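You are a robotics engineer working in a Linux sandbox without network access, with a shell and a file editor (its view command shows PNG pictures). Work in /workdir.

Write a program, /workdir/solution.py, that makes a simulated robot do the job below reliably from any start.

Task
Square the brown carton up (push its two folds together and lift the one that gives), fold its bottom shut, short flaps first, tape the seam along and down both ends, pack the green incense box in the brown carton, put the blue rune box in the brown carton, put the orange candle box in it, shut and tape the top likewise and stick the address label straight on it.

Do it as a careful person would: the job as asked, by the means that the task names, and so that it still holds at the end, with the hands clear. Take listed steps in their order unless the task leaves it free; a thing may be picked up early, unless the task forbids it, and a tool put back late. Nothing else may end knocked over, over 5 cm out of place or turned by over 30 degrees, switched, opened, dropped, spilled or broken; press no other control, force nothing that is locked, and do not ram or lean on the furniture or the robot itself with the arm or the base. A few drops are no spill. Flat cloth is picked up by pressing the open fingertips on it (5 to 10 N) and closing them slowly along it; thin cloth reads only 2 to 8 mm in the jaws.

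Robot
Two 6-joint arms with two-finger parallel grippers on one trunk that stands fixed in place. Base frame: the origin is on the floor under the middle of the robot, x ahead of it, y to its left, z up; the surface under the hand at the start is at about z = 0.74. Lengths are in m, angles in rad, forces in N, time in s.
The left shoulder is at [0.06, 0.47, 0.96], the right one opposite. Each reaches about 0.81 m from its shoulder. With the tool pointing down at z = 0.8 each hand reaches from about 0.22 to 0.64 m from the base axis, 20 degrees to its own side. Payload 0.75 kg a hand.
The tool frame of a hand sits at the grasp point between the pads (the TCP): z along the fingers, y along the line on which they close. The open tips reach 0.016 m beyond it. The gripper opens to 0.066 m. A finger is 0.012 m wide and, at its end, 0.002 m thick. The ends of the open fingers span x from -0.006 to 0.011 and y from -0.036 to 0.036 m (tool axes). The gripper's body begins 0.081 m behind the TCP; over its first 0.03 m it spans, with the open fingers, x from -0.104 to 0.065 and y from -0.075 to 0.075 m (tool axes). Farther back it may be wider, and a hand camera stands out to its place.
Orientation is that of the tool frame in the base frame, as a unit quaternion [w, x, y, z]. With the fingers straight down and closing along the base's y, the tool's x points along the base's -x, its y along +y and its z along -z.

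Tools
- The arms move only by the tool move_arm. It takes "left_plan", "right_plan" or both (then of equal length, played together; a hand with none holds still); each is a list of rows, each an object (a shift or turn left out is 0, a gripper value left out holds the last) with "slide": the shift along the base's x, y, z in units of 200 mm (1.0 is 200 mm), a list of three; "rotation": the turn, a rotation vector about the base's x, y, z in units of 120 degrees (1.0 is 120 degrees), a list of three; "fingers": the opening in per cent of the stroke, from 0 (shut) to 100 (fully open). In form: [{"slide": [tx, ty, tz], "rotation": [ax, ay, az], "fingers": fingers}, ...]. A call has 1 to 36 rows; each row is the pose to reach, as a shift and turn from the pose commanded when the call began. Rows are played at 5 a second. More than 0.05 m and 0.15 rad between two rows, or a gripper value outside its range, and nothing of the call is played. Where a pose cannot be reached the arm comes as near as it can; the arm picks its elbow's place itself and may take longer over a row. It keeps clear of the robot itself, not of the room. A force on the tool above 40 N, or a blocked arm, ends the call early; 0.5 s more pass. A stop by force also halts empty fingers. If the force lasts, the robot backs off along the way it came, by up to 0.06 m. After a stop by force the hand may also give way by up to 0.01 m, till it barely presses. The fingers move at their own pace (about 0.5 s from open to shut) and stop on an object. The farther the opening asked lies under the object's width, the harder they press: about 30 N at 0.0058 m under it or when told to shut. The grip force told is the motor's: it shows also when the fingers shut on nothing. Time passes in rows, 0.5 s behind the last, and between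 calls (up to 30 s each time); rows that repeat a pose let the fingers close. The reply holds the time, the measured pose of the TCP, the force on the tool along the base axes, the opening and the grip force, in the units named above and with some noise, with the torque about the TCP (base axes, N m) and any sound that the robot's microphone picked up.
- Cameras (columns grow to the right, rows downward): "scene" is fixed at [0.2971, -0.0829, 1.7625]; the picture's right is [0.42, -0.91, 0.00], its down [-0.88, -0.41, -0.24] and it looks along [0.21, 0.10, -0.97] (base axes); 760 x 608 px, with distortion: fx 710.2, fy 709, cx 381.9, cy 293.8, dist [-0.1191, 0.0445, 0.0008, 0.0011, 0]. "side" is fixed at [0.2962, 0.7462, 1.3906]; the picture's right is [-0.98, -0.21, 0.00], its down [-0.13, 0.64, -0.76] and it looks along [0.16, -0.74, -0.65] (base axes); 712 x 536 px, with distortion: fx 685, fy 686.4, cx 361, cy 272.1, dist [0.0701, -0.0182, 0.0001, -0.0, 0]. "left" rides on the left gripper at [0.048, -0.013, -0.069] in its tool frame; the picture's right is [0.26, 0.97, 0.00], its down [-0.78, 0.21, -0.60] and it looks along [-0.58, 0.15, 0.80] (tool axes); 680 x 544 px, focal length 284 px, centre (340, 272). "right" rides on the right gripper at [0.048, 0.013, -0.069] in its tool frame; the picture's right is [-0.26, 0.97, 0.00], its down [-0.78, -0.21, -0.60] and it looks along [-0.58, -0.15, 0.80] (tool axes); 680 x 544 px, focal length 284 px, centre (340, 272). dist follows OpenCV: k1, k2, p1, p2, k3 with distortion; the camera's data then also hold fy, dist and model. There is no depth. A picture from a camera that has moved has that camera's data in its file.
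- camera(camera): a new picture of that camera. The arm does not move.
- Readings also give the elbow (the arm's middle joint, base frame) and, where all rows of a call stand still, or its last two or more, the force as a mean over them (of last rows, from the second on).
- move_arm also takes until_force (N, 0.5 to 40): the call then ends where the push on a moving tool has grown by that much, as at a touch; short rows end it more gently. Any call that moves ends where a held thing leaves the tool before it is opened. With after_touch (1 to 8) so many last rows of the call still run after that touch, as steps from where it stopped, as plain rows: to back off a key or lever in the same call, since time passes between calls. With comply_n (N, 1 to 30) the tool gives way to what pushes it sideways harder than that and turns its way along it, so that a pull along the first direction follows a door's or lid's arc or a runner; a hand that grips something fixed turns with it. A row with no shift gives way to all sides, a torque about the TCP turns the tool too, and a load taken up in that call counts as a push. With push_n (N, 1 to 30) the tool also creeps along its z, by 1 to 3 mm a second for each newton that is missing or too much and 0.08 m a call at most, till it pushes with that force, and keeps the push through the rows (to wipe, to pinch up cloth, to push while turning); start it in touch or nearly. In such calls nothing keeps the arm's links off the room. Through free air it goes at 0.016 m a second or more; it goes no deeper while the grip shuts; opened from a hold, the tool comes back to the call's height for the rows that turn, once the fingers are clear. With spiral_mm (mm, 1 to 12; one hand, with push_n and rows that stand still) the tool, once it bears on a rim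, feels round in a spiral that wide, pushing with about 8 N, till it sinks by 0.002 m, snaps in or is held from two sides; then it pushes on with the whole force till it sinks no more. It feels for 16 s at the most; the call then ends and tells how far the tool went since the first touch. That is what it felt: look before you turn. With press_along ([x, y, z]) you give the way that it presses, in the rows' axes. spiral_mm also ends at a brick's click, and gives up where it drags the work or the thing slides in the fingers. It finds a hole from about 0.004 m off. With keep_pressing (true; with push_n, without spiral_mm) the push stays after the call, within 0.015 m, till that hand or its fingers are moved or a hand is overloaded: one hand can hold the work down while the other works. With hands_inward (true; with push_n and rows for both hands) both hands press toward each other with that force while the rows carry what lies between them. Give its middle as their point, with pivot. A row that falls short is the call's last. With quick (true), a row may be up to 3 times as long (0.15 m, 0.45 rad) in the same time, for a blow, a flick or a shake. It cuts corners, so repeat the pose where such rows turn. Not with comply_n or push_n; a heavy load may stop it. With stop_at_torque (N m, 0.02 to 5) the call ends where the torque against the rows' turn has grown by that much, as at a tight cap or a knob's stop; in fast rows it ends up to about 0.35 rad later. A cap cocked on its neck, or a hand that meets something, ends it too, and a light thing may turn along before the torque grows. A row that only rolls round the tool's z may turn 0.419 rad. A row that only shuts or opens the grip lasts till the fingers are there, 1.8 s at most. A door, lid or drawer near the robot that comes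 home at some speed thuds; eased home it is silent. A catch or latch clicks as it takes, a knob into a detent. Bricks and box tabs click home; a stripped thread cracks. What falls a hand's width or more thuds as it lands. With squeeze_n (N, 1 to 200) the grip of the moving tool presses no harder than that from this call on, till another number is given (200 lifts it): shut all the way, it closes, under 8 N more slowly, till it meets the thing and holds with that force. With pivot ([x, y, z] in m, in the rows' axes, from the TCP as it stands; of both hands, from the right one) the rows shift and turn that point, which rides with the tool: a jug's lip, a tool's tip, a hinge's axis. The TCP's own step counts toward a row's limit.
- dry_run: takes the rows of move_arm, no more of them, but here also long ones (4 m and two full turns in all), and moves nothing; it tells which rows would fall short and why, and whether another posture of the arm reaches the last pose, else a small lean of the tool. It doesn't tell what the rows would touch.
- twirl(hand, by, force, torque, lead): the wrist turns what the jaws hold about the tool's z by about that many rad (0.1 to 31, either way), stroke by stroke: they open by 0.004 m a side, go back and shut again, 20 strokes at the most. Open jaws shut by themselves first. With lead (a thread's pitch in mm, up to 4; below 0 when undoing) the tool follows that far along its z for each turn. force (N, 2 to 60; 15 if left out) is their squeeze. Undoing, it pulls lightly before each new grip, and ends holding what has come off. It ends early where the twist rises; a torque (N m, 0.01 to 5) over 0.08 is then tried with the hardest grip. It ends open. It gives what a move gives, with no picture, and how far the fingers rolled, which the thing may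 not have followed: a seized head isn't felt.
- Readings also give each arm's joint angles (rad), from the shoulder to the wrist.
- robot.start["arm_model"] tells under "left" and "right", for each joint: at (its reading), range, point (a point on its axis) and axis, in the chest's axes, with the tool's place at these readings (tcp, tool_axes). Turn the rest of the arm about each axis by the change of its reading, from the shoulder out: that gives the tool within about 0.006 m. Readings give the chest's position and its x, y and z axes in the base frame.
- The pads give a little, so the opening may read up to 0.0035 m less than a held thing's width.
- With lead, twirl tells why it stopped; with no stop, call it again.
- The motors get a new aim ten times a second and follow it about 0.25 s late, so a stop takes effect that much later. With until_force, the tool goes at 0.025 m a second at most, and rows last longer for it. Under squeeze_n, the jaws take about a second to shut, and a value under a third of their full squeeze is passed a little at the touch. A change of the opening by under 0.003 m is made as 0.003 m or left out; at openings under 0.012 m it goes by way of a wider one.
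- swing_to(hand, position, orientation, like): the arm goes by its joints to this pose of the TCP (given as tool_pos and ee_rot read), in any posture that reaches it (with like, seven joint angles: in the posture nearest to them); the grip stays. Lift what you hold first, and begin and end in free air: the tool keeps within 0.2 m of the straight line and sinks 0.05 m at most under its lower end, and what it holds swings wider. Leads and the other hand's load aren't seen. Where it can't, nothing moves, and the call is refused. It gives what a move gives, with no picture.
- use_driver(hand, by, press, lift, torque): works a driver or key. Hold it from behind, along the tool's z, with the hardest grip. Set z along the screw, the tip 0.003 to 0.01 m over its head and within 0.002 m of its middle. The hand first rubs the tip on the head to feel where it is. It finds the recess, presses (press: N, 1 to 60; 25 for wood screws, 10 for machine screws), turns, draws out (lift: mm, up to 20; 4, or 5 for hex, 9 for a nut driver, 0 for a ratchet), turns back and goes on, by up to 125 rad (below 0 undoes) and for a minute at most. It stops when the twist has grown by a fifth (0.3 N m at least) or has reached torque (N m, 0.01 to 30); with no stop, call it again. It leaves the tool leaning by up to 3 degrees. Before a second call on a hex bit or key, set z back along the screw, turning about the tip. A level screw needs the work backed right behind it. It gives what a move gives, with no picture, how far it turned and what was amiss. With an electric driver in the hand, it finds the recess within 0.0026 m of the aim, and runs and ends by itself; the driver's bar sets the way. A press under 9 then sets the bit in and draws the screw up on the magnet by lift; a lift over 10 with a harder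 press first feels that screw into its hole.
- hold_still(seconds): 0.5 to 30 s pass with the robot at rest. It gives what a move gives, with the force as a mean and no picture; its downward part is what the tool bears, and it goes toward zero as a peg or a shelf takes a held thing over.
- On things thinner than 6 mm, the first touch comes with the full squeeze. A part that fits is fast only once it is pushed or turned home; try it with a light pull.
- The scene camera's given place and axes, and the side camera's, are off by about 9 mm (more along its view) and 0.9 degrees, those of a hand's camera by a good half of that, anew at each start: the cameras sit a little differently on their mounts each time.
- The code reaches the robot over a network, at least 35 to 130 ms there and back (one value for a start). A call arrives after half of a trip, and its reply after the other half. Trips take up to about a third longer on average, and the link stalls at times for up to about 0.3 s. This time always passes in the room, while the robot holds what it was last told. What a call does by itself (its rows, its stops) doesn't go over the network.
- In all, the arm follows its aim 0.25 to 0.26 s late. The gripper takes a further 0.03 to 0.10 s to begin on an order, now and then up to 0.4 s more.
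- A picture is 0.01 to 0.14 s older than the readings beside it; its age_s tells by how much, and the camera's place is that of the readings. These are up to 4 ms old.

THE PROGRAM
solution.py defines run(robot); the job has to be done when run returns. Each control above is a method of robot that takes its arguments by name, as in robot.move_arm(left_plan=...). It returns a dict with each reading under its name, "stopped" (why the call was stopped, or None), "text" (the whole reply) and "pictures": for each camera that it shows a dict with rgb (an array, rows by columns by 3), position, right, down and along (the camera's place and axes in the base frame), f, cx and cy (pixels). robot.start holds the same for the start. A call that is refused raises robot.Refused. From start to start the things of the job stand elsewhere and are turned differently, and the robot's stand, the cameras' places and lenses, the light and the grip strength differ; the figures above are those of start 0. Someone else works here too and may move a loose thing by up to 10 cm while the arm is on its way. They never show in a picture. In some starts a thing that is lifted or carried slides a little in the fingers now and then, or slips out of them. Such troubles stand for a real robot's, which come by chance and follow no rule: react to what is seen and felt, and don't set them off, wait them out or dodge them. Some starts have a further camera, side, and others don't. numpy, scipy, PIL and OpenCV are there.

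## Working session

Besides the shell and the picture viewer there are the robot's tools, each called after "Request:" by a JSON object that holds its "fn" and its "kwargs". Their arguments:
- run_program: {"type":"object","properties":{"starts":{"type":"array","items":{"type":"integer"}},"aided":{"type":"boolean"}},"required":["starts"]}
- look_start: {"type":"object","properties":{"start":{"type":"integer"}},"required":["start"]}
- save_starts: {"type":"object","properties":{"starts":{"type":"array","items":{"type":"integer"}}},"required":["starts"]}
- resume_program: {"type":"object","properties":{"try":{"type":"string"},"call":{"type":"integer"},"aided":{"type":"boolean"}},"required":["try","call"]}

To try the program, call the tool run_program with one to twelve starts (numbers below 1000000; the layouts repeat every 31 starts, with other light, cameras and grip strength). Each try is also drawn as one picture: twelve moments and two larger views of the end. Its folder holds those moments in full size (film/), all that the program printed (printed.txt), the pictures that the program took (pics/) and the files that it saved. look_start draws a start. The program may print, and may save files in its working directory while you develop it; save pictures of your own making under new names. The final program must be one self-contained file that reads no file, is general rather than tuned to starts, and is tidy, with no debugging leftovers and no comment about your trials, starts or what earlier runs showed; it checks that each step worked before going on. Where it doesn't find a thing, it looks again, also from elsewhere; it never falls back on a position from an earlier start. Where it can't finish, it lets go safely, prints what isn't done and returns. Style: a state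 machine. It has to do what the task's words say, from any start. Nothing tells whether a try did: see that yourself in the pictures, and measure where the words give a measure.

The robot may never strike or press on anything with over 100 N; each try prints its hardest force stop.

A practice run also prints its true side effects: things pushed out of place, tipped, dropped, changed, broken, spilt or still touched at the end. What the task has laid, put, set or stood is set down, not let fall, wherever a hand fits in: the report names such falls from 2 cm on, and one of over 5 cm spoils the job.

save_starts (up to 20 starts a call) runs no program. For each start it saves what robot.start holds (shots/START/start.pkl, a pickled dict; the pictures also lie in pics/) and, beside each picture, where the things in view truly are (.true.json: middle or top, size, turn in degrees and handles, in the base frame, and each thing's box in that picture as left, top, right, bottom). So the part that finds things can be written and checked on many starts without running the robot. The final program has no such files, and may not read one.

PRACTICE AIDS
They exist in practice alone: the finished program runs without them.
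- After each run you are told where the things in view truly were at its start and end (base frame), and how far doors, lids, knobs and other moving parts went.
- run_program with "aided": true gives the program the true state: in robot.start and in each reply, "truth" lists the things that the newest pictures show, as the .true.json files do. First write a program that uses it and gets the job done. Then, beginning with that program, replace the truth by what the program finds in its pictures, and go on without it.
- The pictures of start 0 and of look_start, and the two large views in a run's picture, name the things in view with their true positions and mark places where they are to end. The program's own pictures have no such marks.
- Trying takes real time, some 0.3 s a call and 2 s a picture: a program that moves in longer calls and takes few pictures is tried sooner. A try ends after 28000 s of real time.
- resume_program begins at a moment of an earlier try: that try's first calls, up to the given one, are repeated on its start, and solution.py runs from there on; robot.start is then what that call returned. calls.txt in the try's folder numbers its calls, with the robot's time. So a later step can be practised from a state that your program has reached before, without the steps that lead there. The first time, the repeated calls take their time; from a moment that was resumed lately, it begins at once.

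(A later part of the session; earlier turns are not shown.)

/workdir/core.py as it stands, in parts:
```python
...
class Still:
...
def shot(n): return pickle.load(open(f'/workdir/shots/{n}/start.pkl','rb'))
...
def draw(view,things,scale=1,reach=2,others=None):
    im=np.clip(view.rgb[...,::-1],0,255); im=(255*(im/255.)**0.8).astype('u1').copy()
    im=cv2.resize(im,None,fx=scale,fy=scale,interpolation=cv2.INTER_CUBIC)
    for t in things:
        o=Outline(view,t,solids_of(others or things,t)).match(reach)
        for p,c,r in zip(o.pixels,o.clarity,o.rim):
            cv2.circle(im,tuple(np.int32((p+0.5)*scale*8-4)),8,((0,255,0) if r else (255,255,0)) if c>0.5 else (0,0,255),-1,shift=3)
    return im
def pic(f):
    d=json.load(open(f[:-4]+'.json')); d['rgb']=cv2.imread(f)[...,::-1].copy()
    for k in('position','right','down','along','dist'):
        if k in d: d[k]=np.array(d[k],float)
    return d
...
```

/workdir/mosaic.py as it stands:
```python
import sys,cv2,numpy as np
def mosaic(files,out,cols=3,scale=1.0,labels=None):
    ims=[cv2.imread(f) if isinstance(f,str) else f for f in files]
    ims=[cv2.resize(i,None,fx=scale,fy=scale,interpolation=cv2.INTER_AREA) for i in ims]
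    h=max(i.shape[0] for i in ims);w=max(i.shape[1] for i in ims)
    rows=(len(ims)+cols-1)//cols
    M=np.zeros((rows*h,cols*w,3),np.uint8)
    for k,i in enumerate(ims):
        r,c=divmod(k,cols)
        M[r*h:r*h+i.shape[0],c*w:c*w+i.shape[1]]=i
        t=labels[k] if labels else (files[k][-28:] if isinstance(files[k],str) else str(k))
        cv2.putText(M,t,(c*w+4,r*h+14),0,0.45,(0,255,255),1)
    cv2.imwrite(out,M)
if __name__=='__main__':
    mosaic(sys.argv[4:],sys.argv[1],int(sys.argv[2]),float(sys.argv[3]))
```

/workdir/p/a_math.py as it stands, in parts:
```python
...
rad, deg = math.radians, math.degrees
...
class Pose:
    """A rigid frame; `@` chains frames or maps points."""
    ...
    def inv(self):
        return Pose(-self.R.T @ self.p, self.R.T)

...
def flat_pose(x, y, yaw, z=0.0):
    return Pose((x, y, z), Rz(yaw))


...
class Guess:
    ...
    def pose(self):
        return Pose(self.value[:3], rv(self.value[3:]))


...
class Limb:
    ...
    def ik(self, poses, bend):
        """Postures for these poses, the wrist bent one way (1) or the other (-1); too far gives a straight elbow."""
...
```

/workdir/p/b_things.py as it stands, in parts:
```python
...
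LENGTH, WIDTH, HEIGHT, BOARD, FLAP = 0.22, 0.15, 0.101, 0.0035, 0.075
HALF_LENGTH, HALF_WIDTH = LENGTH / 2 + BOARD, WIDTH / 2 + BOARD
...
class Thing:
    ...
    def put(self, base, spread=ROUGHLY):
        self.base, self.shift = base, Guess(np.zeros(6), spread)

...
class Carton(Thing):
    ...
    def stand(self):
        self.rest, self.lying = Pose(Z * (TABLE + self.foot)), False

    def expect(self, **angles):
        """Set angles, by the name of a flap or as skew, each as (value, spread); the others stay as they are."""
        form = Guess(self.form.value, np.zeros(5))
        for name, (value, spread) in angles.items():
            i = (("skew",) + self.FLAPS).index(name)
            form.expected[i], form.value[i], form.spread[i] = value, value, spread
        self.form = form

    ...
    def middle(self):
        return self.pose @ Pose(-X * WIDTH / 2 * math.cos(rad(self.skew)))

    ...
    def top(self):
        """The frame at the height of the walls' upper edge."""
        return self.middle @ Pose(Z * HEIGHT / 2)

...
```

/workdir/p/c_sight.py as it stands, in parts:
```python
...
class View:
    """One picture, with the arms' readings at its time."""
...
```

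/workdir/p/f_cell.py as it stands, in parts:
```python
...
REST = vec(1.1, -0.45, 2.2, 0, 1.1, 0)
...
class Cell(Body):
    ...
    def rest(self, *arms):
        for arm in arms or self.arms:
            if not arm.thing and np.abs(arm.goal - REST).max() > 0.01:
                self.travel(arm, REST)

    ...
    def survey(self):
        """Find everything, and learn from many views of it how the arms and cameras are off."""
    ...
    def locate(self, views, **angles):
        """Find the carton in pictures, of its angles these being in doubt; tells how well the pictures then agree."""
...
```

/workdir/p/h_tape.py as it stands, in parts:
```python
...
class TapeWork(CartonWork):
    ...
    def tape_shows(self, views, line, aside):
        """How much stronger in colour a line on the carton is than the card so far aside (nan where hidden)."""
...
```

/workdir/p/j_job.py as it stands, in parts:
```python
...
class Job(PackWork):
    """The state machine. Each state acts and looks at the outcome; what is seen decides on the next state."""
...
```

View /workdir/v/m1.png

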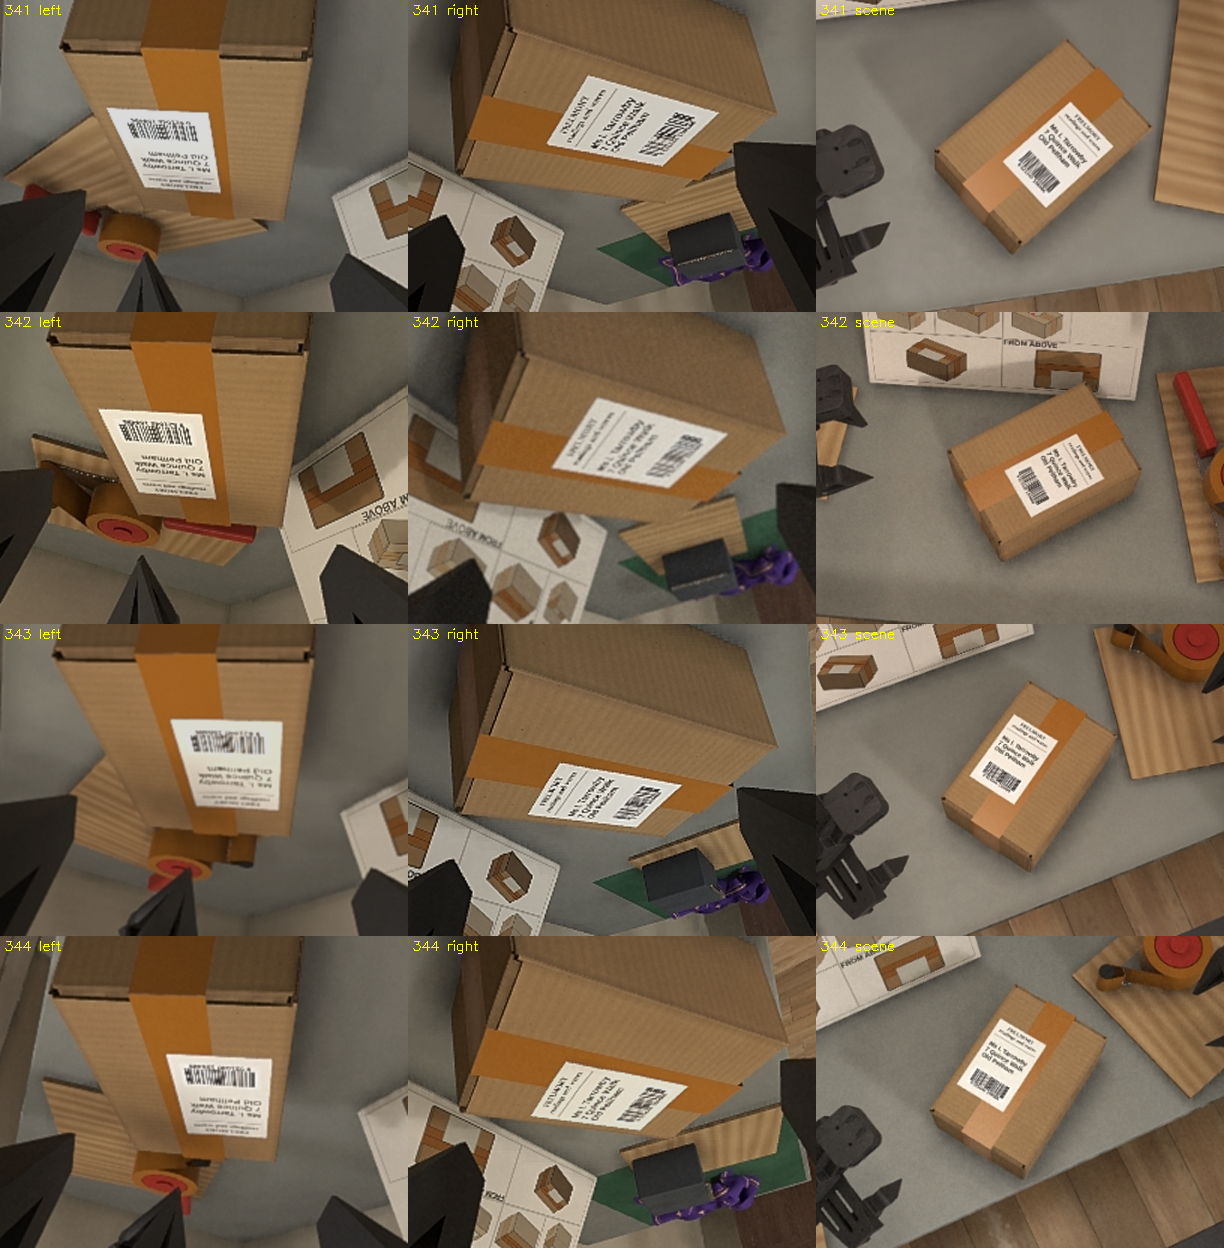

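View /workdir/v/m2.png

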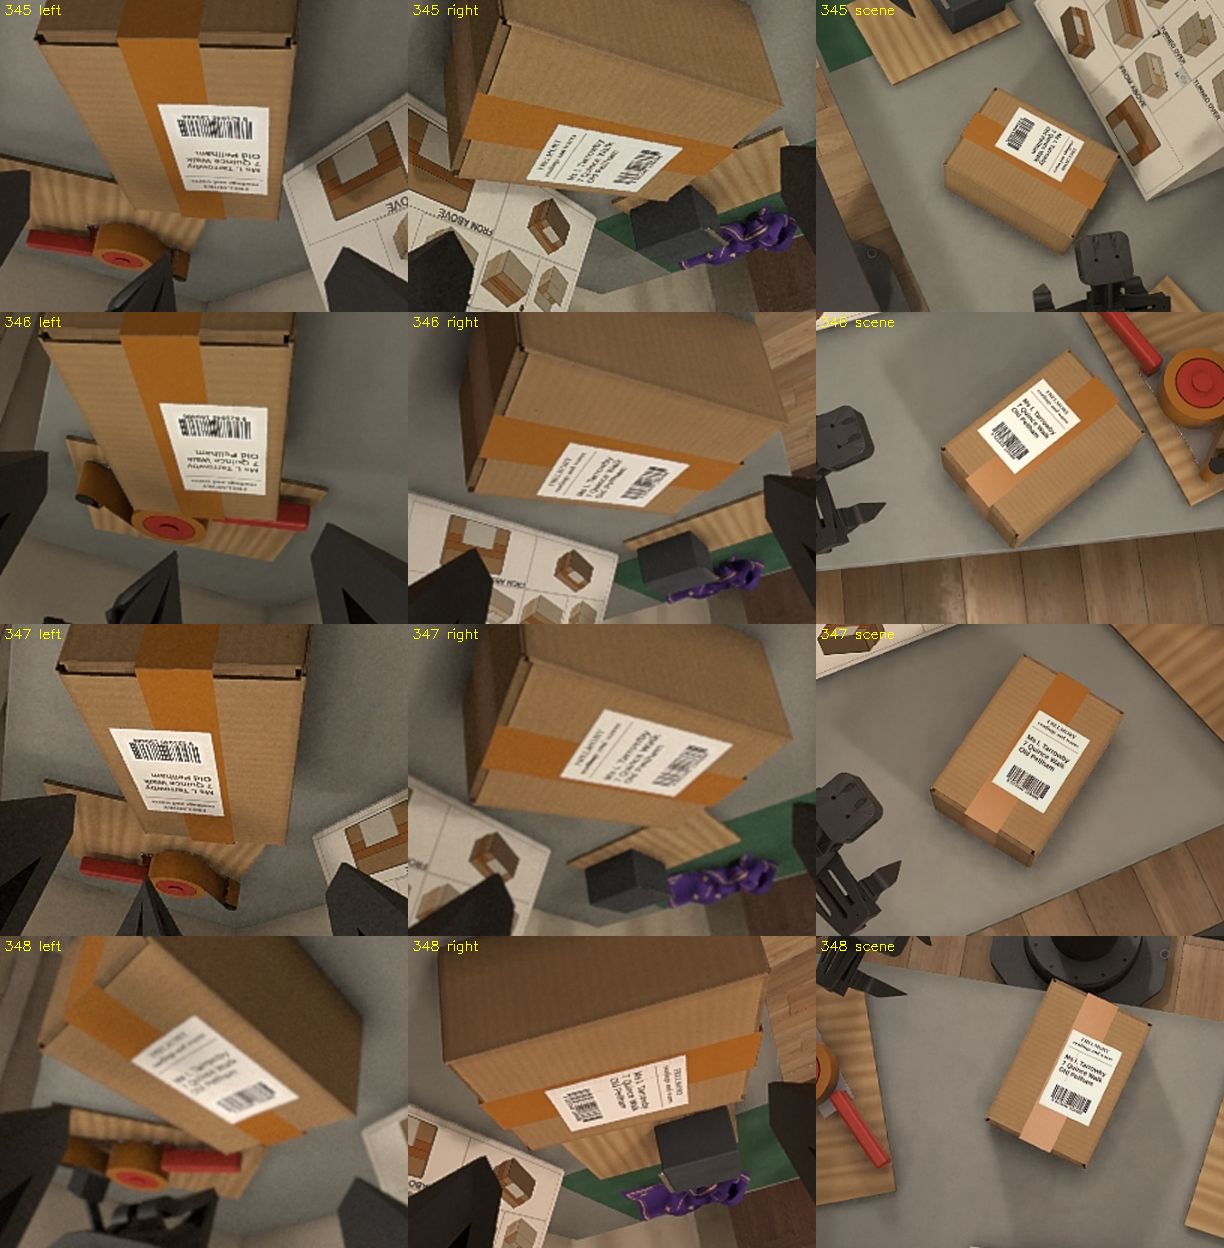

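```bash
cd /workdir && export OMP_NUM_THREADS=1 OPENBLAS_NUM_THREADS=1 && awk '$2>400 && $2<1130 && /camera/' runs/145_start348/calls.txt | awk '{printf "%s@%s ",$1,$2}'; echo; ls runs/145_start348/pics | grep png | sort -n | awk -F_ '$1>230 && $1<700' | tr '\n' ' '; sed -n 150,282p p/i_pack.py
```

```text
261@478.1 262@478.2 266@482.6 267@482.8 275@493.6 276@493.8 277@493.9 312@584.4 313@584.5 318@589.8 319@590.0 325@599.2 326@599.4 327@599.5 364@694.5 365@694.7 381@729.0 382@729.1 383@729.5 385@730.5 388@733.2 405@764.2 406@764.3 410@769.0 411@769.2 418@778.5 419@778.7 420@778.8 459@872.0 460@872.2 465@878.1 466@878.3 473@886.6 474@886.8 475@886.9 510@977.6 511@977.7 526@1010.2 527@1010.4 533@1018.1 534@1018.3 535@1018.4 539@1031.5 541@1035.1 542@1035.2 547@1047.5 548@1047.7 549@1047.8 553@1060.9 555@1065.1 556@1065.2 566@1085.7 567@1085.8 568@1086.0 577@1103.4 579@1106.7 580@1106.8 586@1115.1 587@1115.3 588@1115.4 591@1125.6 593@1128.0 594@1128.2 
240_left.png 241_scene.png 245_left.png 246_scene.png 253_scene.png 254_left.png 255_right.png 293_left.png 294_scene.png 298_left.png 299_scene.png 307_scene.png 308_left.png 309_right.png 347_left.png 348_scene.png 353_left.png 354_scene.png 360_scene.png 361_left.png 362_right.png 401_left.png 402_scene.png 418_right.png 419_scene.png 420_scene.png 422_right.png 425_right.png 442_left.png 443_scene.png 447_left.png 448_scene.png 455_scene.png 456_left.png 457_right.png 498_left.png 499_scene.png 504_left.png 505_scene.png 512_scene.png 513_left.png 514_right.png 550_left.png 551_scene.png 566_right.png 567_scene.png 573_scene.png 574_left.png 575_right.png 579_left.png 581_right.png 582_scene.png 587_scene.png 588_left.png 589_right.png 593_left.png 595_right.png 596_scene.png 606_scene.png 607_left.png 608_right.png 617_left.png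 619_right.png 620_scene.png 626_scene.png 627_left.png 628_right.png 631_left.png 633_right.png 634_scene.png 640_scene.png 641_left.png 642_right.png 645_left.png 647_right.png 648_scene.png 649_scene.png 651_left.png 653_left.png 657_left.png 664_scene.png 665_left.png 666_right.png 675_left.png 677_right.png 678_scene.png 679_scene.png 681_right.png 686_right.png 690_right.png 696_scene.png 697_left.png 698_right.png         self.count_in(box)
        self.follow({arm: steps[2::-1]}, 0.015)
        views = self.watch(**{name: (carton.flap(name), 6) for name in carton.FLAPS})
        del carton.contents[box]
        if self.track(box, views) < SURE * 0.7:
            self.retrieve(box)
        else:
            self.count_in(box)

    def count_in(self, box):
        pose = self.carton.top.inv() @ box.pose
        self.carton.contents[box] = flat_pose(*pose.p[:2], pose.yaw, FLOOR + box.half[2])

    def retrieve(self, box):
        """Find a box that has left the fingers, on whichever face. Seen nowhere, it lies where it was let go of."""
        self.rest()
        view, left_at, finds = self.picture(self.scene), (box.faces[0], box.ground), []
        for size in box.faces:
            box.lay(size)
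            finds.append((self.search(box, [view], (0.5, 0), 0.7), size, box.ground))
        share, *found = max(finds, key=lambda find: find[0])
        size, ground = found if share > SURE else left_at
        box.lay(size)
        box.put(ground)
        if (np.abs(self.carton.top.inv() @ box.centre)[:2] < (HALF_LENGTH, HALF_WIDTH)).all():
            self.count_in(box)
        elif share > SURE:
            self.seat(box)
            self.things.append(box)

    def put_down(self, arm):
        """Return a box or the label to where it was taken from."""
        steps = [Step(arm.origin.moved(Z * 0.05)), Step(arm.origin)]
        self.travel(arm, self.plan(arm, lambda: steps, [()], least=-1).postures[0])
        self.follow({arm: steps}, 0.008)
        self.release(arm, min(STROKE, arm.width + 0.02))
        self.withdraw(arm)

    # -------------------------------------------------------------- the label

    def label_frame(self, turn, side):
        """A place for the label on the carton: along the seam, on one of the flaps."""
        return self.carton.top @ flat_pose(0, 0.024 * side, rad(turn), BOARD)

    def laying(self, *grip):
        """The best ways to lay the label on the carton with this grip, and to press it on with the other hand."""
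        left, solids, touchable = self.left, self.surroundings(self.carton), [self.table] + self.carton.solids()
        lay = best_way(left, lambda *place: sticking(self.label_frame(*place), *grip), around((180, 0), (1, -1)),
                       lambda postures: clearance(left.cover(postures, 0.012), solids, touchable),
                       least=0, enough=0.006)
        if lay is None:
            raise NoWay("the carton is out of the label's reach")
        press = self.plan(self.right, partial(dabbing, self.label_frame(*lay.option), 0.04),
                          around(range(0, 360, 30), (45, 35, 55)), strays((180, 45), (0.0004, 0.003)),
                          touching=[self.carton], other=swept(left.cover(lay.postures[-7:], 0.012)))
        return {"lay": lay, "press": press}

    def peelings(self):
        """For each grip that can take the label from the feeder, the best way; the best of these first."""
        room, ways = self.room(self.left, 0.026, [self.feeder], [self.carton]), []
        for grip in around((30, 22), (0, 25, -25, 50, -50, 70, -70, 90, -90, 100, -100), (90, -90)):
            ways.append(best_way(self.left, lambda *option: peeling(self.feeder.pose, *option),
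                                 [(bank, *grip) for bank in (0, 10, 20) if abs(grip[1]) > 60 or not bank], room,
                                 strays((0, 30, 0, 0), (0.008, 0.005, 0.0015, 0)), enough=0.006))
        return sorted(filter(None, ways), key=lambda way: -way.merit)

    def labelling(self, peelings):
        """The first of these ways to take the label with which it can then be laid on the carton."""
        room = self.room(self.left, 0.026, [self.feeder])
        for peel in peelings:
            if room(peel.postures).min() > 0.002 and merit(self.laying, *peel.option[1:]) > 0.3:
                return {"peel": peel, **self.laying(*peel.option[1:])}
        raise NoWay("the label cannot be brought to the carton")

    def labelling_place(self):
        def place(ahead, aside, turn):
            return flat_pose(self.station().p[0] + ahead, aside, rad(turn))

        plan = partial(self.labelling, self.peelings())
        options = around((0, 0.04), (0, -0.04, -0.08), (90, 120, 60, 150, 165, 45))
        return None if merit(plan) > 0 else self.place_for(plan, options, place, strays((0, 0, 120), (2, 1, 0.002)))

    def label_on_feeder(self, views):
        return agreement(self.feeder, views, self.things, [0]) > SURE

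    def peel(self):
        left, feeder = self.left, self.feeder
        if not self.label_on_feeder(self.spot(feeder)):
            raise Trouble("there is no label on the feeder")
        way = self.labelling(self.peelings())["peel"]
        steps = self.come_to(feeder, {left: way}, 0.026)[left]
        self.follow({left: steps[1:2]}, 0.01)
        self.settle(left)
        self.follow({left: steps[2:3]}, 0.006)
        self.label_hold = grip = way.option[1:]
        hanging = Pose(X * PINCH, Ry(rad(grip[0] + 13))) @ Pose(-X * PINCH)
        self.take(left, self.label, label_grip(Pose(), grip, PINCH, 0).pose.inv() @ hanging, -1)
        self.follow({left: steps[3:]}, 0.006)

    def stick(self):
        left, right, label = self.left, self.right, self.label
        lay, press = self.laying(*self.label_hold).values()
        self.approach({left: lay}, None)
        self.confirm(self.carton)
        views, held = [self.picture(self.scene)], left.pose @ left.grasp
        label.put(held)
        seen = self.track(label, views, HANGING, (8, 5, 3, 2)) > SURE
        if not seen and self.label_on_feeder(views):
            self.release(left, 0.02)
            raise Trouble("the label has stayed on the feeder")
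        frame = self.label_frame(*lay.option)
        turn = askew(self.label_hold[1], wrap(label.pose.yaw - held.yaw) if seen else None)
        steps = sticking(frame @ Pose(R=Rz(-turn)), *self.label_hold)
        self.follow({left: steps[:-2]}, 0.005)
        left.carry(None)
        label.put(frame)
        self.label_laid = True
        self.approach({right: press}, 0)
        self.follow({right: dabbing(frame, 0.04, *press.option)[1:4]}, 0.008)
        self.grip([left], 0.012)
        self.follow({left: steps[-2:]}, 0.006)
        self.rest(left)
        dabs = [step for x in (0.01, -0.02, -0.048) for step in dabbing(frame, x, *press.option)[1:]]
        self.follow({right: dabbing(frame, 0.04, *press.option)[4:] + dabs}, 0.008)
        self.withdraw(right)

    def label_is_on(self):
        """Look whether the label lies on the carton's top, and straight."""
        label, views = self.label, self.look_round()
        self.locate(views)
        return (self.track(label, views, ROUGHLY, (20, 12, 6, 3, 2)) > SURE
                and abs(wrap(label.pose.yaw - self.carton.ground.yaw, math.pi)) < rad(8))
```

```bash
cd /workdir && export OMP_NUM_THREADS=1 OPENBLAS_NUM_THREADS=1 && P=runs/145_start348/pics && python3 mosaic.py v/m1.png 3 0.62 $P/293_left.png $P/401_left.png $P/550_left.png $P/579_left.png $P/581_right.png $P/593_left.png $P/595_right.png $P/617_left.png $P/619_right.png; python3 - <<'E'
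import cv2,glob
f=sorted(glob.glob('/workdir/runs/145_start345/pics/*scene.png'),key=lambda f:int(f.split('/')[-1].split('_')[0]))[-1]
im=cv2.imread(f); print(im.shape); cv2.imwrite('/workdir/v/m2.png',cv2.resize(im[0:330,330:760],None,fx=2.4,fy=2.4,interpolation=cv2.INTER_CUBIC))
E
```

```text
(608, 760, 3)
```

View /workdir/v/m1.png

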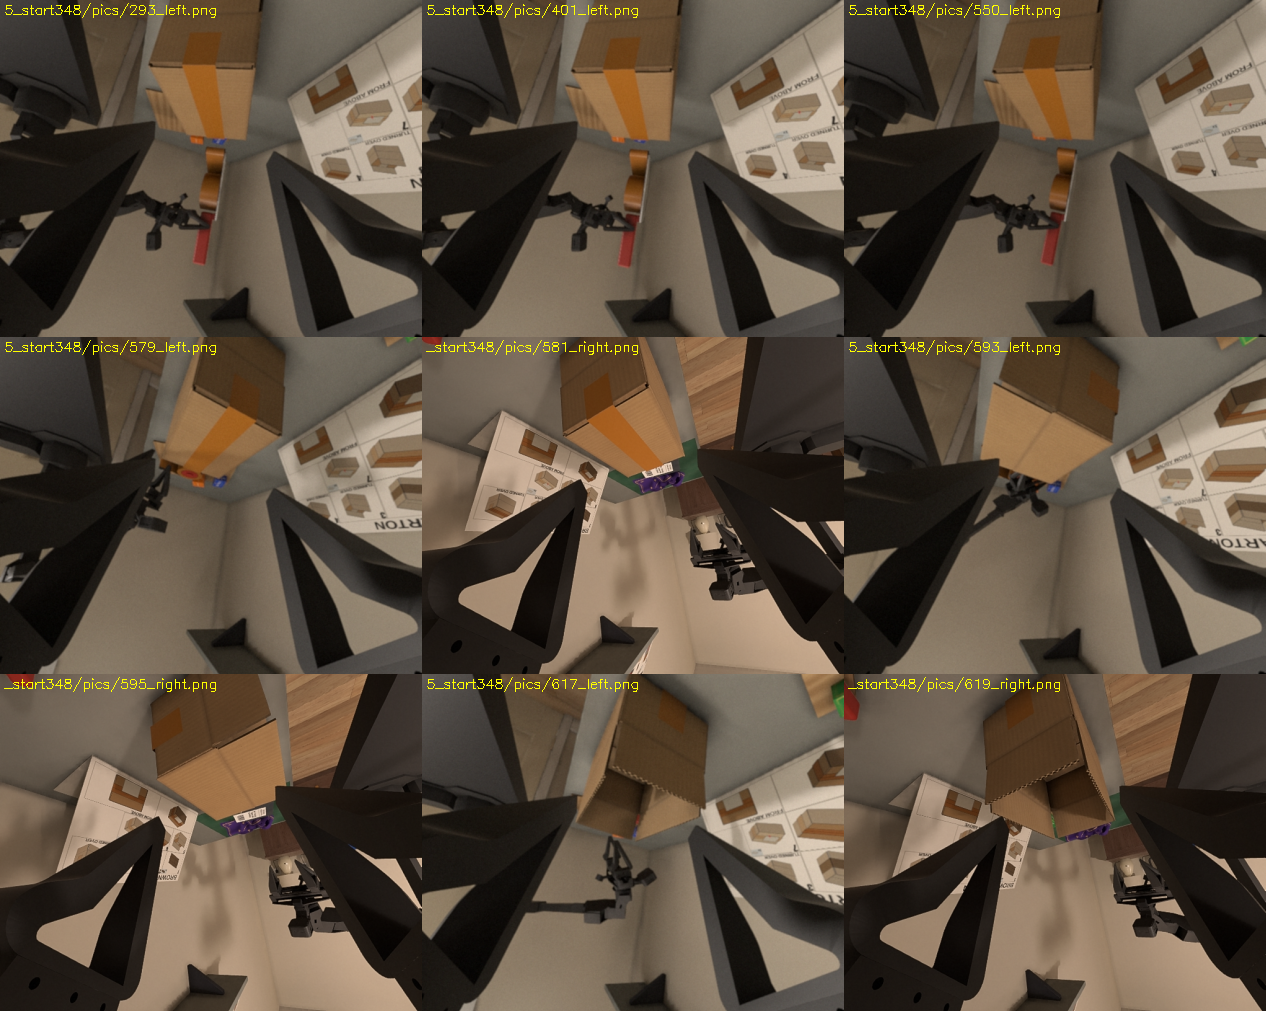

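View /workdir/v/m2.png

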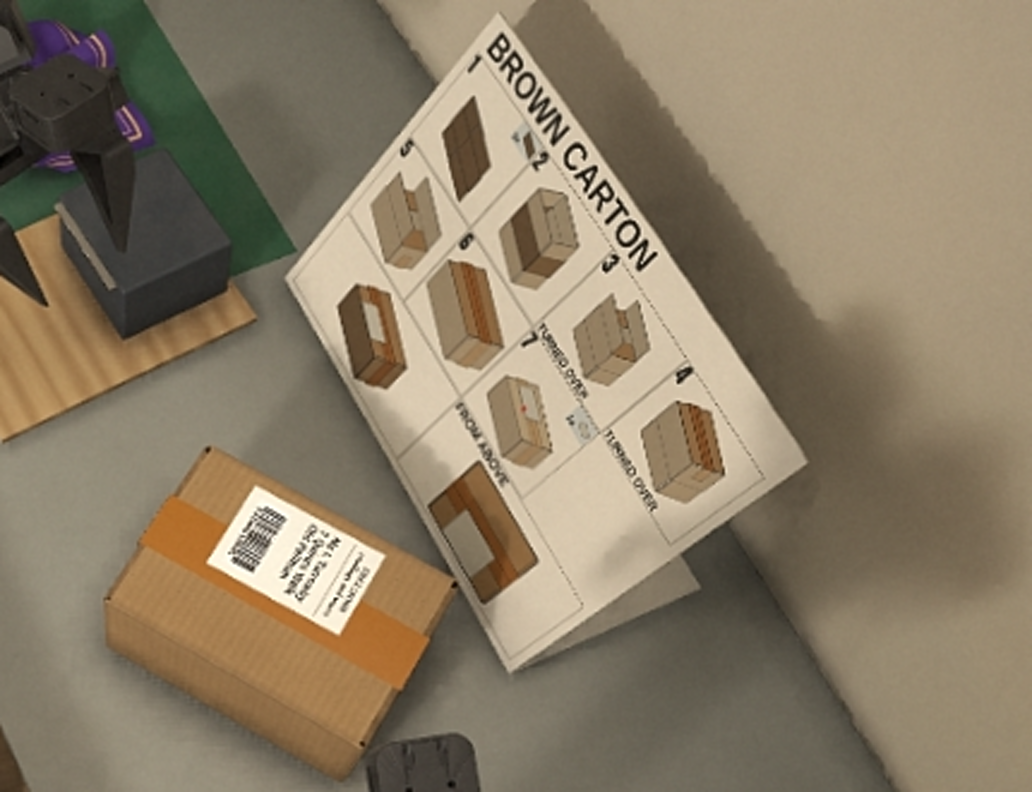

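```bash
cd /workdir && sed -n 1,135p p/c_sight.py
```

```text
# ------------------------------------------------------------------ sight

# Colours as hue (degrees) with its tolerance and a range of strength, in log ratios against neutral grey.
COLOURS = {"card": (54, 26, 0.2, 0.75), "tape": (58, 22, 0.62, 2.0), "orange": (57, 18, 0.85, 3.0),
           "red": (8, 22, 0.55, 3.0), "blue": (-112, 35, 0.35, 3.0), "green": (140, 25, 0.62, 3.0)}
PRINTED = ("green", "blue", "orange")        # the boxes have a line of another colour just inside their rims
SHADES = {"white": (1.26, 9), "grey": (0.65, 1.45), "dark": (-1, 0.76)}        # lightness against the table's


def soft(value, width):
    """0 well below zero, 1 well above."""
    return np.clip(0.5 + value / width, 0, 1)


def tint_of(rgb):
    """The log ratios of red to green and of green to blue."""
    return -np.diff(np.log(rgb + 4), axis=-1)


def table_colour(rgb):
    """How a camera shows the grey table: of the colours that are common in a picture of it, that is the coolest."""
    colours = rgb[::14, ::14].reshape(-1, 3)
    light, tint = colours.max(1), tint_of(colours)
    likely = (light > 0.8 * np.median(light)) & (light < 242) & (np.abs(tint @ (-0.65, 1) - 0.08) < 0.25)
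    colours, tint = colours[likely], tint[likely]
    alike = np.linalg.norm(tint[:, None] - tint, axis=2) < 0.04
    count, warmth = alike.sum(1), tint.sum(1)
    cool = warmth < warmth[count > count.max() / 4].min() + 0.12
    return np.median(colours[alike[np.argmax(count * cool)]], axis=0)


class Camera:
    """A camera, and what is learnt about its colours and about how it truly sits on its mount."""

    def __init__(self, name, arm=None):
        self.name, self.arm = name, arm
        scale = 0.55 if arm else 1.0
        self.error = Guess(np.zeros(6), vec(0.006, 0.006, 0.01, 0.011, 0.011, 0.011) * scale)
        self.mount = self.grey = None


class View:
    """One picture, with the arms' readings at its time."""

    def __init__(self, camera, picture, arms):
        self.camera, self.readings = camera, {arm: (arm.read, arm.width) for arm in arms}
        u, _, v = np.linalg.svd(np.column_stack([picture["right"], picture["down"], picture["along"]]))
        self.mount = Pose(picture["position"], u @ v)
        if camera.arm:
            camera.mount = self.mount = camera.arm.told.fk(camera.arm.read).inv() @ self.mount
        self.focal, self.centre = vec(picture["f"], picture.get("fy", picture["f"])), vec(picture["cx"], picture["cy"])
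        self.dist = picture.get("dist", np.zeros(5))
        self.rgb = cv2.GaussianBlur(np.asarray(picture["rgb"], np.float32), (0, 0), 0.6)
        self.size = vec(self.rgb.shape[1], self.rgb.shape[0])
        smooth = cv2.GaussianBlur(self.rgb, (0, 0), 0.7)
        if camera.grey is None:
            camera.grey = table_colour(smooth)
        cast, level = tint_of(camera.grey), camera.grey.max()
        tint = tint_of(np.minimum(smooth, camera.grey * 255 / level))       # what is overexposed comes out neutral
        self.light = self.rgb.max(axis=2)
        greyish = ((np.abs(tint - cast - (-0.01, 0.01)) < (0.11, 0.22)).all(axis=2)
                   & (self.light > min(76, 0.75 * level)) & (self.light < 242))
        plenty = greyish.sum() > 3000
        tint -= np.median(tint[greyish], axis=0) if plenty else cast
        self.light /= np.percentile(self.light[greyish], 40) if plenty else min(level, 127)
        self.strength, self.hue = cv2.cartToPolar(tint[..., 0].copy(), tint[..., 1].copy(), angleInDegrees=True)
        self.masks = {}

    def guesses(self):
        arm = self.camera.arm
        return [self.camera.error] + ([arm.offsets, arm.mounting] if arm else [])

    @property
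    def pose(self):
        arm, pose = self.camera.arm, self.mount @ self.camera.error.pose
        return arm.fk(self.readings[arm][0] + arm.offsets.value) @ pose if arm else pose

    def has(self, colour, pixels):
        """How well these pixels have that colour, from 0 to 1."""
        if colour not in self.masks:
            if colour in COLOURS:
                hue, tolerance, low, high = COLOURS[colour]
                fits = (soft(tolerance - np.abs(wrap(self.hue - hue, 360)), 12) * soft(self.strength - low, 0.12)
                        * soft(high - self.strength, 0.2) * soft(self.light - 0.34, 0.16))
            else:
                low, high = SHADES[colour]
                fits = (soft(self.light - low, 0.14) * soft(high - self.light, 0.14)
                        * soft((0.4 if colour == "dark" else 0.17) - self.strength, 0.1))
            self.masks[colour] = np.uint8(fits * 255)
        return self.sample(self.masks[colour], pixels) / np.float32(255)

    def project(self, points, pose=None):
        """Pixels of points; what is behind the camera or far to its side lands far outside the picture."""
        pose = pose or self.pose
        local = (points - pose.p) @ pose.R
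        xy = local[..., :2] / np.maximum(local[..., 2:], 1e-4)
        x, y, (k1, k2, p1, p2, k3) = xy[..., 0], xy[..., 1], self.dist
        r = np.minimum(x * x + y * y, 1.3 * ((self.size / 2 / self.focal) ** 2).sum())
        gain = 1 + r * (k1 + r * (k2 + r * k3))
        bent = np.stack([x * gain + 2 * p1 * x * y + p2 * (r + 2 * x * x),
                         y * gain + 2 * p2 * x * y + p1 * (r + 2 * y * y)], -1)
        return np.clip(bent * self.focal + self.centre, -1e4, 1e4)

    def shows(self, points, pose=None):
        """Which points are in the picture and not hidden by the arms."""
        pose = pose or self.pose
        pixels = self.project(points, pose)
        free = ((pixels > 4) & (pixels < self.size - 5)).all(-1)
        rays, reach = unit(points - pose.p), np.linalg.norm(points - pose.p, axis=-1)
        for arm, (read, width) in self.readings.items():
            middles, radii = arm.cover((read + arm.offsets.value)[None], width)
            own = arm is self.camera.arm
            middles = middles[0] - (self.pose @ self.camera.error.pose.inv() if own else pose).p
            room = (middles ** 2).sum(1) - (radii + (0.002 if own else 0.006)) ** 2
            along = rays[free] @ middles[room > 2e-4].T
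            free[free] = ((along < np.sqrt(room[room > 2e-4])) | (along > reach[free][:, None])).all(1)
        return free

    @staticmethod
    def sample(image, pixels):
        return cv2.remap(image, pixels.astype(np.float32), None, cv2.INTER_LINEAR, borderMode=cv2.BORDER_REPLICATE)


class Outline:
    """Points on the edges of a thing that should show in a view, and where the picture has them."""

    def __init__(self, view, thing, others=(), parts=None, step=0.008):
        self.view, self.thing = view, thing
        solids, pose = thing.solids(), view.pose
        parts = [i for i, solid in enumerate(solids) if solid.colour] if parts is None else parts
        edges = [solids[i].edges(step) for i in parts]
        self.part = np.repeat(parts, [len(points) for points, _ in edges])
        self.local = np.vstack([points for points, _ in edges])
```

```bash
cd /workdir && export OMP_NUM_THREADS=1 OPENBLAS_NUM_THREADS=1 && cat > t90.py <<'E'
exec(open('/workdir/core.py').read())
P='runs/145_start348/pics/'
S=shot(6); j=Job(Still(dict(S,pictures={c:pic(P+f'000_{c}.png') for c in ('left','right','scene')})))
ims=[]
for n in (293,347,401,498,550):
    v=View(j.left.camera,pic(P+f'{n}_left.png'),j.arms)
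    a=cv2.resize(np.clip(v.rgb[20:140,250:410,::-1]*1.5,0,255).astype('u1'),None,fx=2.5,fy=2.5,interpolation=cv2.INTER_CUBIC)
    s=cv2.resize(np.clip(v.strength[20:140,250:410]*160,0,255).astype('u1'),None,fx=2.5,fy=2.5); ims+= [a,cv2.cvtColor(s,cv2.COLOR_GRAY2BGR)]
    print(n,np.round(v.strength[75,300:370:4],2))
mosaic(ims[:6]+ims[8:],'v/m1.png',4,0.8)
E
python3 t90.py
```

```text
293 [0.51 0.9  0.91 0.86 0.9  0.84 0.85 0.85 0.89 0.88 0.86 0.88 0.85 0.64 0.34 0.32 0.35 0.34]
347 [0.32 0.35 0.79 0.88 0.87 0.87 0.85 0.87 0.84 0.87 0.84 0.85 0.88 0.74 0.35 0.34 0.33 0.32]
401 [0.48 0.85 0.87 0.89 0.87 0.86 0.87 0.9  0.86 0.87 0.84 0.84 0.69 0.36 0.31 0.35 0.32 0.33]
498 [0.58 0.92 0.87 0.86 0.86 0.87 0.85 0.84 0.93 0.86 0.87 0.84 0.37 0.31 0.32 0.33 0.3  0.32]
550 [0.89 0.95 0.93 0.91 0.87 0.86 0.9  0.88 0.85 0.88 0.83 0.74 0.36 0.31 0.33 0.29 0.31 0.33]
```

View /workdir/v/m1.png

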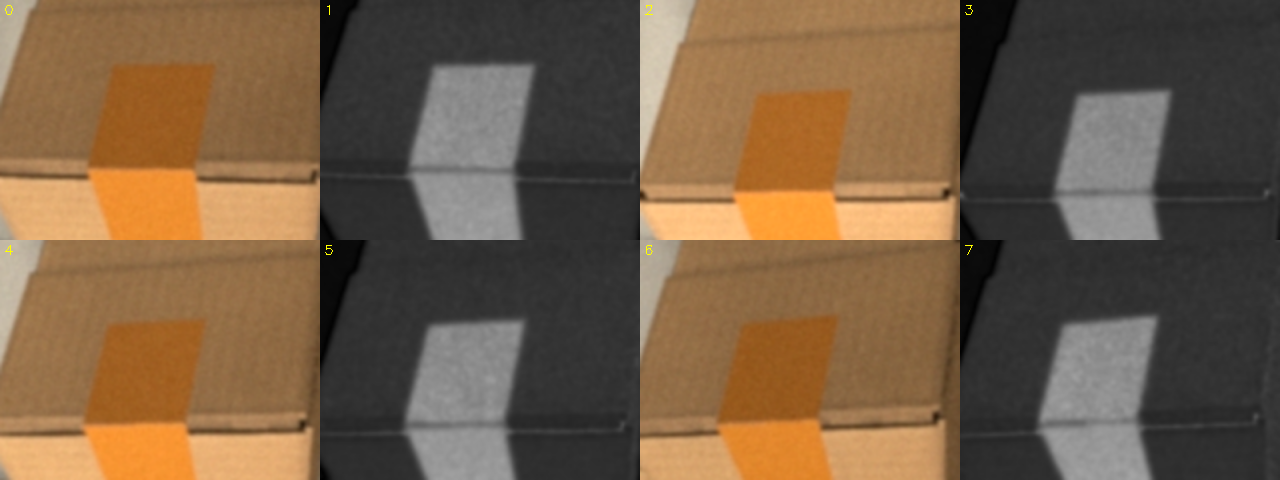

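```bash
cd /workdir && export OMP_NUM_THREADS=1 OPENBLAS_NUM_THREADS=1 && cat > rp.py <<'E'
"""replay of a final build's try from its pictures alone"""
exec(open('/workdir/core.py').read())
S6=shot(6); _j=Job(Still(S6)); MOUNTS={a.hand:a.camera.mount for a in _j.arms}
class Replay(Job):
    def __init__(s,d):
        s.files=[f for f in sorted(glob.glob(d+'/pics/*.png'),key=lambda f:int(f.split('/')[-1].split('_')[0])) if '/000_' not in f]; s.k=0
        super().__init__(Still(S6))
        for c in (s.scene,s.left.camera,s.right.camera): c.grey=None
        for a in s.arms: s.view(a.camera,d+f'/pics/000_{a.hand}.png')
    def view(s,camera,f):
        p=pic(f); a=camera.arm
        if a:
            u,_,v=np.linalg.svd(np.column_stack([p['right'],p['down'],p['along']])); tool=Pose(p['position'],u@v)@MOUNTS[a.hand].inv()
            qs=[a.told.ik([tool],b)[0] for b in (1,-1)]; a.read=min(qs,key=lambda q:np.abs(q-a.goal).sum())
        v=View(camera,p,s.arms); v.file=f; return v
    def picture(s,camera):
        f=s.files[s.k]; s.k+=1; assert f.endswith(camera.name+'.png'),(f,camera.name)
        return s.view(camera,f)
    def travel(s,a,q,*k,**kw): a.goal=q; a.read=q-a.offsets.value
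    def at(s,n): s.k=[i for i,f in enumerate(s.files) if int(f.split('/')[-1].split('_')[0])==n][0]
E
cat > t91.py <<'E'
exec(open('/workdir/rp.py').read())
j=Replay('runs/145_start348'); j.rest(); j.survey(); print('survey used',j.k,j.files[j.k-1])
c=j.carton; c.stand(); c.put(flat_pose(0.455,-0.07,rad(124))); c.expect(skew=(90,0),**{n:(90,0) for n in c.FLAPS}); c.form.value=c.form.expected.copy()
j.things.remove(j.gun); j.right.read=REST.copy(); ims=[]
for n in (293,347,401,498,550):
    j.at(n); views=[j.picture(j.left.camera),j.picture(j.scene)][::-1]
    share=j.locate(views,**{name:(90,0) for name in c.FLAPS})
    print(n,round(share,2),c.middle.p,[np.round(c.top.inv()@v.pose.p,2) for v in views])
    for v in views:
        print('  seam',np.round(j.tape_shows([v],np.linspace((-0.1,0,BOARD),(0.1,0,BOARD),17),0.062),2))
        print('  tail',np.round(j.tape_shows([v],np.linspace((HALF_LENGTH,0,-0.008),(HALF_LENGTH,0,-0.036),5),0.05),2))
        if n==401: ims.append(draw(v,[c]))
mosaic(ims,'v/m1.png',2,0.9)
E
time python3 t91.py
```

```text
survey used 23 runs/145_start348/pics/063_scene.png
293 0.57 [ 0.455  -0.07    0.8663] [array([-0.01, -0.09,  0.96]), array([ 0.31, -0.07,  0.2 ])]
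  seam [ 0.1   0.09  0.08  0.05  0.03  0.02 -0.   -0.02 -0.04 -0.05 -0.06 -0.06 -0.07 -0.07 -0.06 -0.05 -0.04]
  tail [-0.02 -0.    0.02  0.03  0.04]
  seam [0.12 0.45 0.01 0.59 0.69 0.7  0.72 0.7  0.69 0.65 0.64 0.66 0.65 0.65 0.66 0.69 0.65]
  tail [0.6  0.55 0.6  0.58 0.59]
347 0.48 [ 0.455  -0.07    0.8663] [array([-0.01, -0.09,  0.96]), array([ 0.31, -0.07,  0.2 ])]
  seam [ 0.11  0.09  0.07  0.05  0.03  0.01 -0.01 -0.02 -0.04 -0.05 -0.06 -0.07 -0.07 -0.07 -0.06 -0.06 -0.34]
  tail [-0. -0.  0.  0.  0.]
  seam [0.2  0.04 0.68 0.7  0.71 0.69 0.69 0.64 0.66 0.67 0.65 0.65 0.66 0.68 0.67 0.67 0.65]
  tail [0.56 0.55 0.52 0.53 0.51]
401 0.54 [ 0.455  -0.07    0.8663] [array([-0.01, -0.09,  0.96]), array([ 0.29, -0.07,  0.2 ])]
  seam [ 0.12  0.1   0.08  0.06  0.04  0.01 -0.   -0.02 -0.03 -0.04 -0.06 -0.06 -0.07 -0.07 -0.07 -0.08 -0.35]
  tail [0. 0. 0. 0. 0.]
  seam [0.21 0.28 0.68 0.65 0.67 0.69 0.63 0.66 0.63 0.63 0.63 0.63 0.68 0.69 0.67 0.66 0.65]
  tail [0.57 0.53 0.54 0.53 0.52]
498 0.59 [ 0.455  -0.07    0.8663] [array([-0.01, -0.09,  0.96]), array([ 0.28, -0.07,  0.2 ])]
  seam [ 0.12  0.09  0.07  0.05  0.04  0.01 -0.01 -0.02 -0.03 -0.05 -0.05 -0.06 -0.07 -0.07 -0.18 -0.35 -0.34]
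  tail [0. 0. 0. 0. 0.]
  seam [0.45 0.67 0.74 0.71 0.69 0.65 0.7  0.67 0.65 0.68 0.7  0.69 0.69 0.67 0.65 0.66 0.58]
  tail [0.56 0.55 0.54 0.41 0.01]
550 0.58 [ 0.455  -0.07    0.8663] [array([-0.01, -0.09,  0.96]), array([ 0.27, -0.07,  0.2 ])]
  seam [ 0.11  0.1   0.08  0.05  0.04  0.01  0.   -0.02 -0.03 -0.04 -0.05 -0.06 -0.07 -0.07 -0.34 -0.34 -0.34]
  tail [-0.  0.  0.  0. -0.]
  seam [0.61 0.64 0.67 0.64 0.65 0.66 0.66 0.7  0.67 0.7  0.71 0.66 0.68 0.68 0.66 0.58 0.59]
  tail [ 0.58  0.57  0.25  0.   -0.  ]
real	0m30.418s
user	0m29.003s
sys	0m0.420s
```

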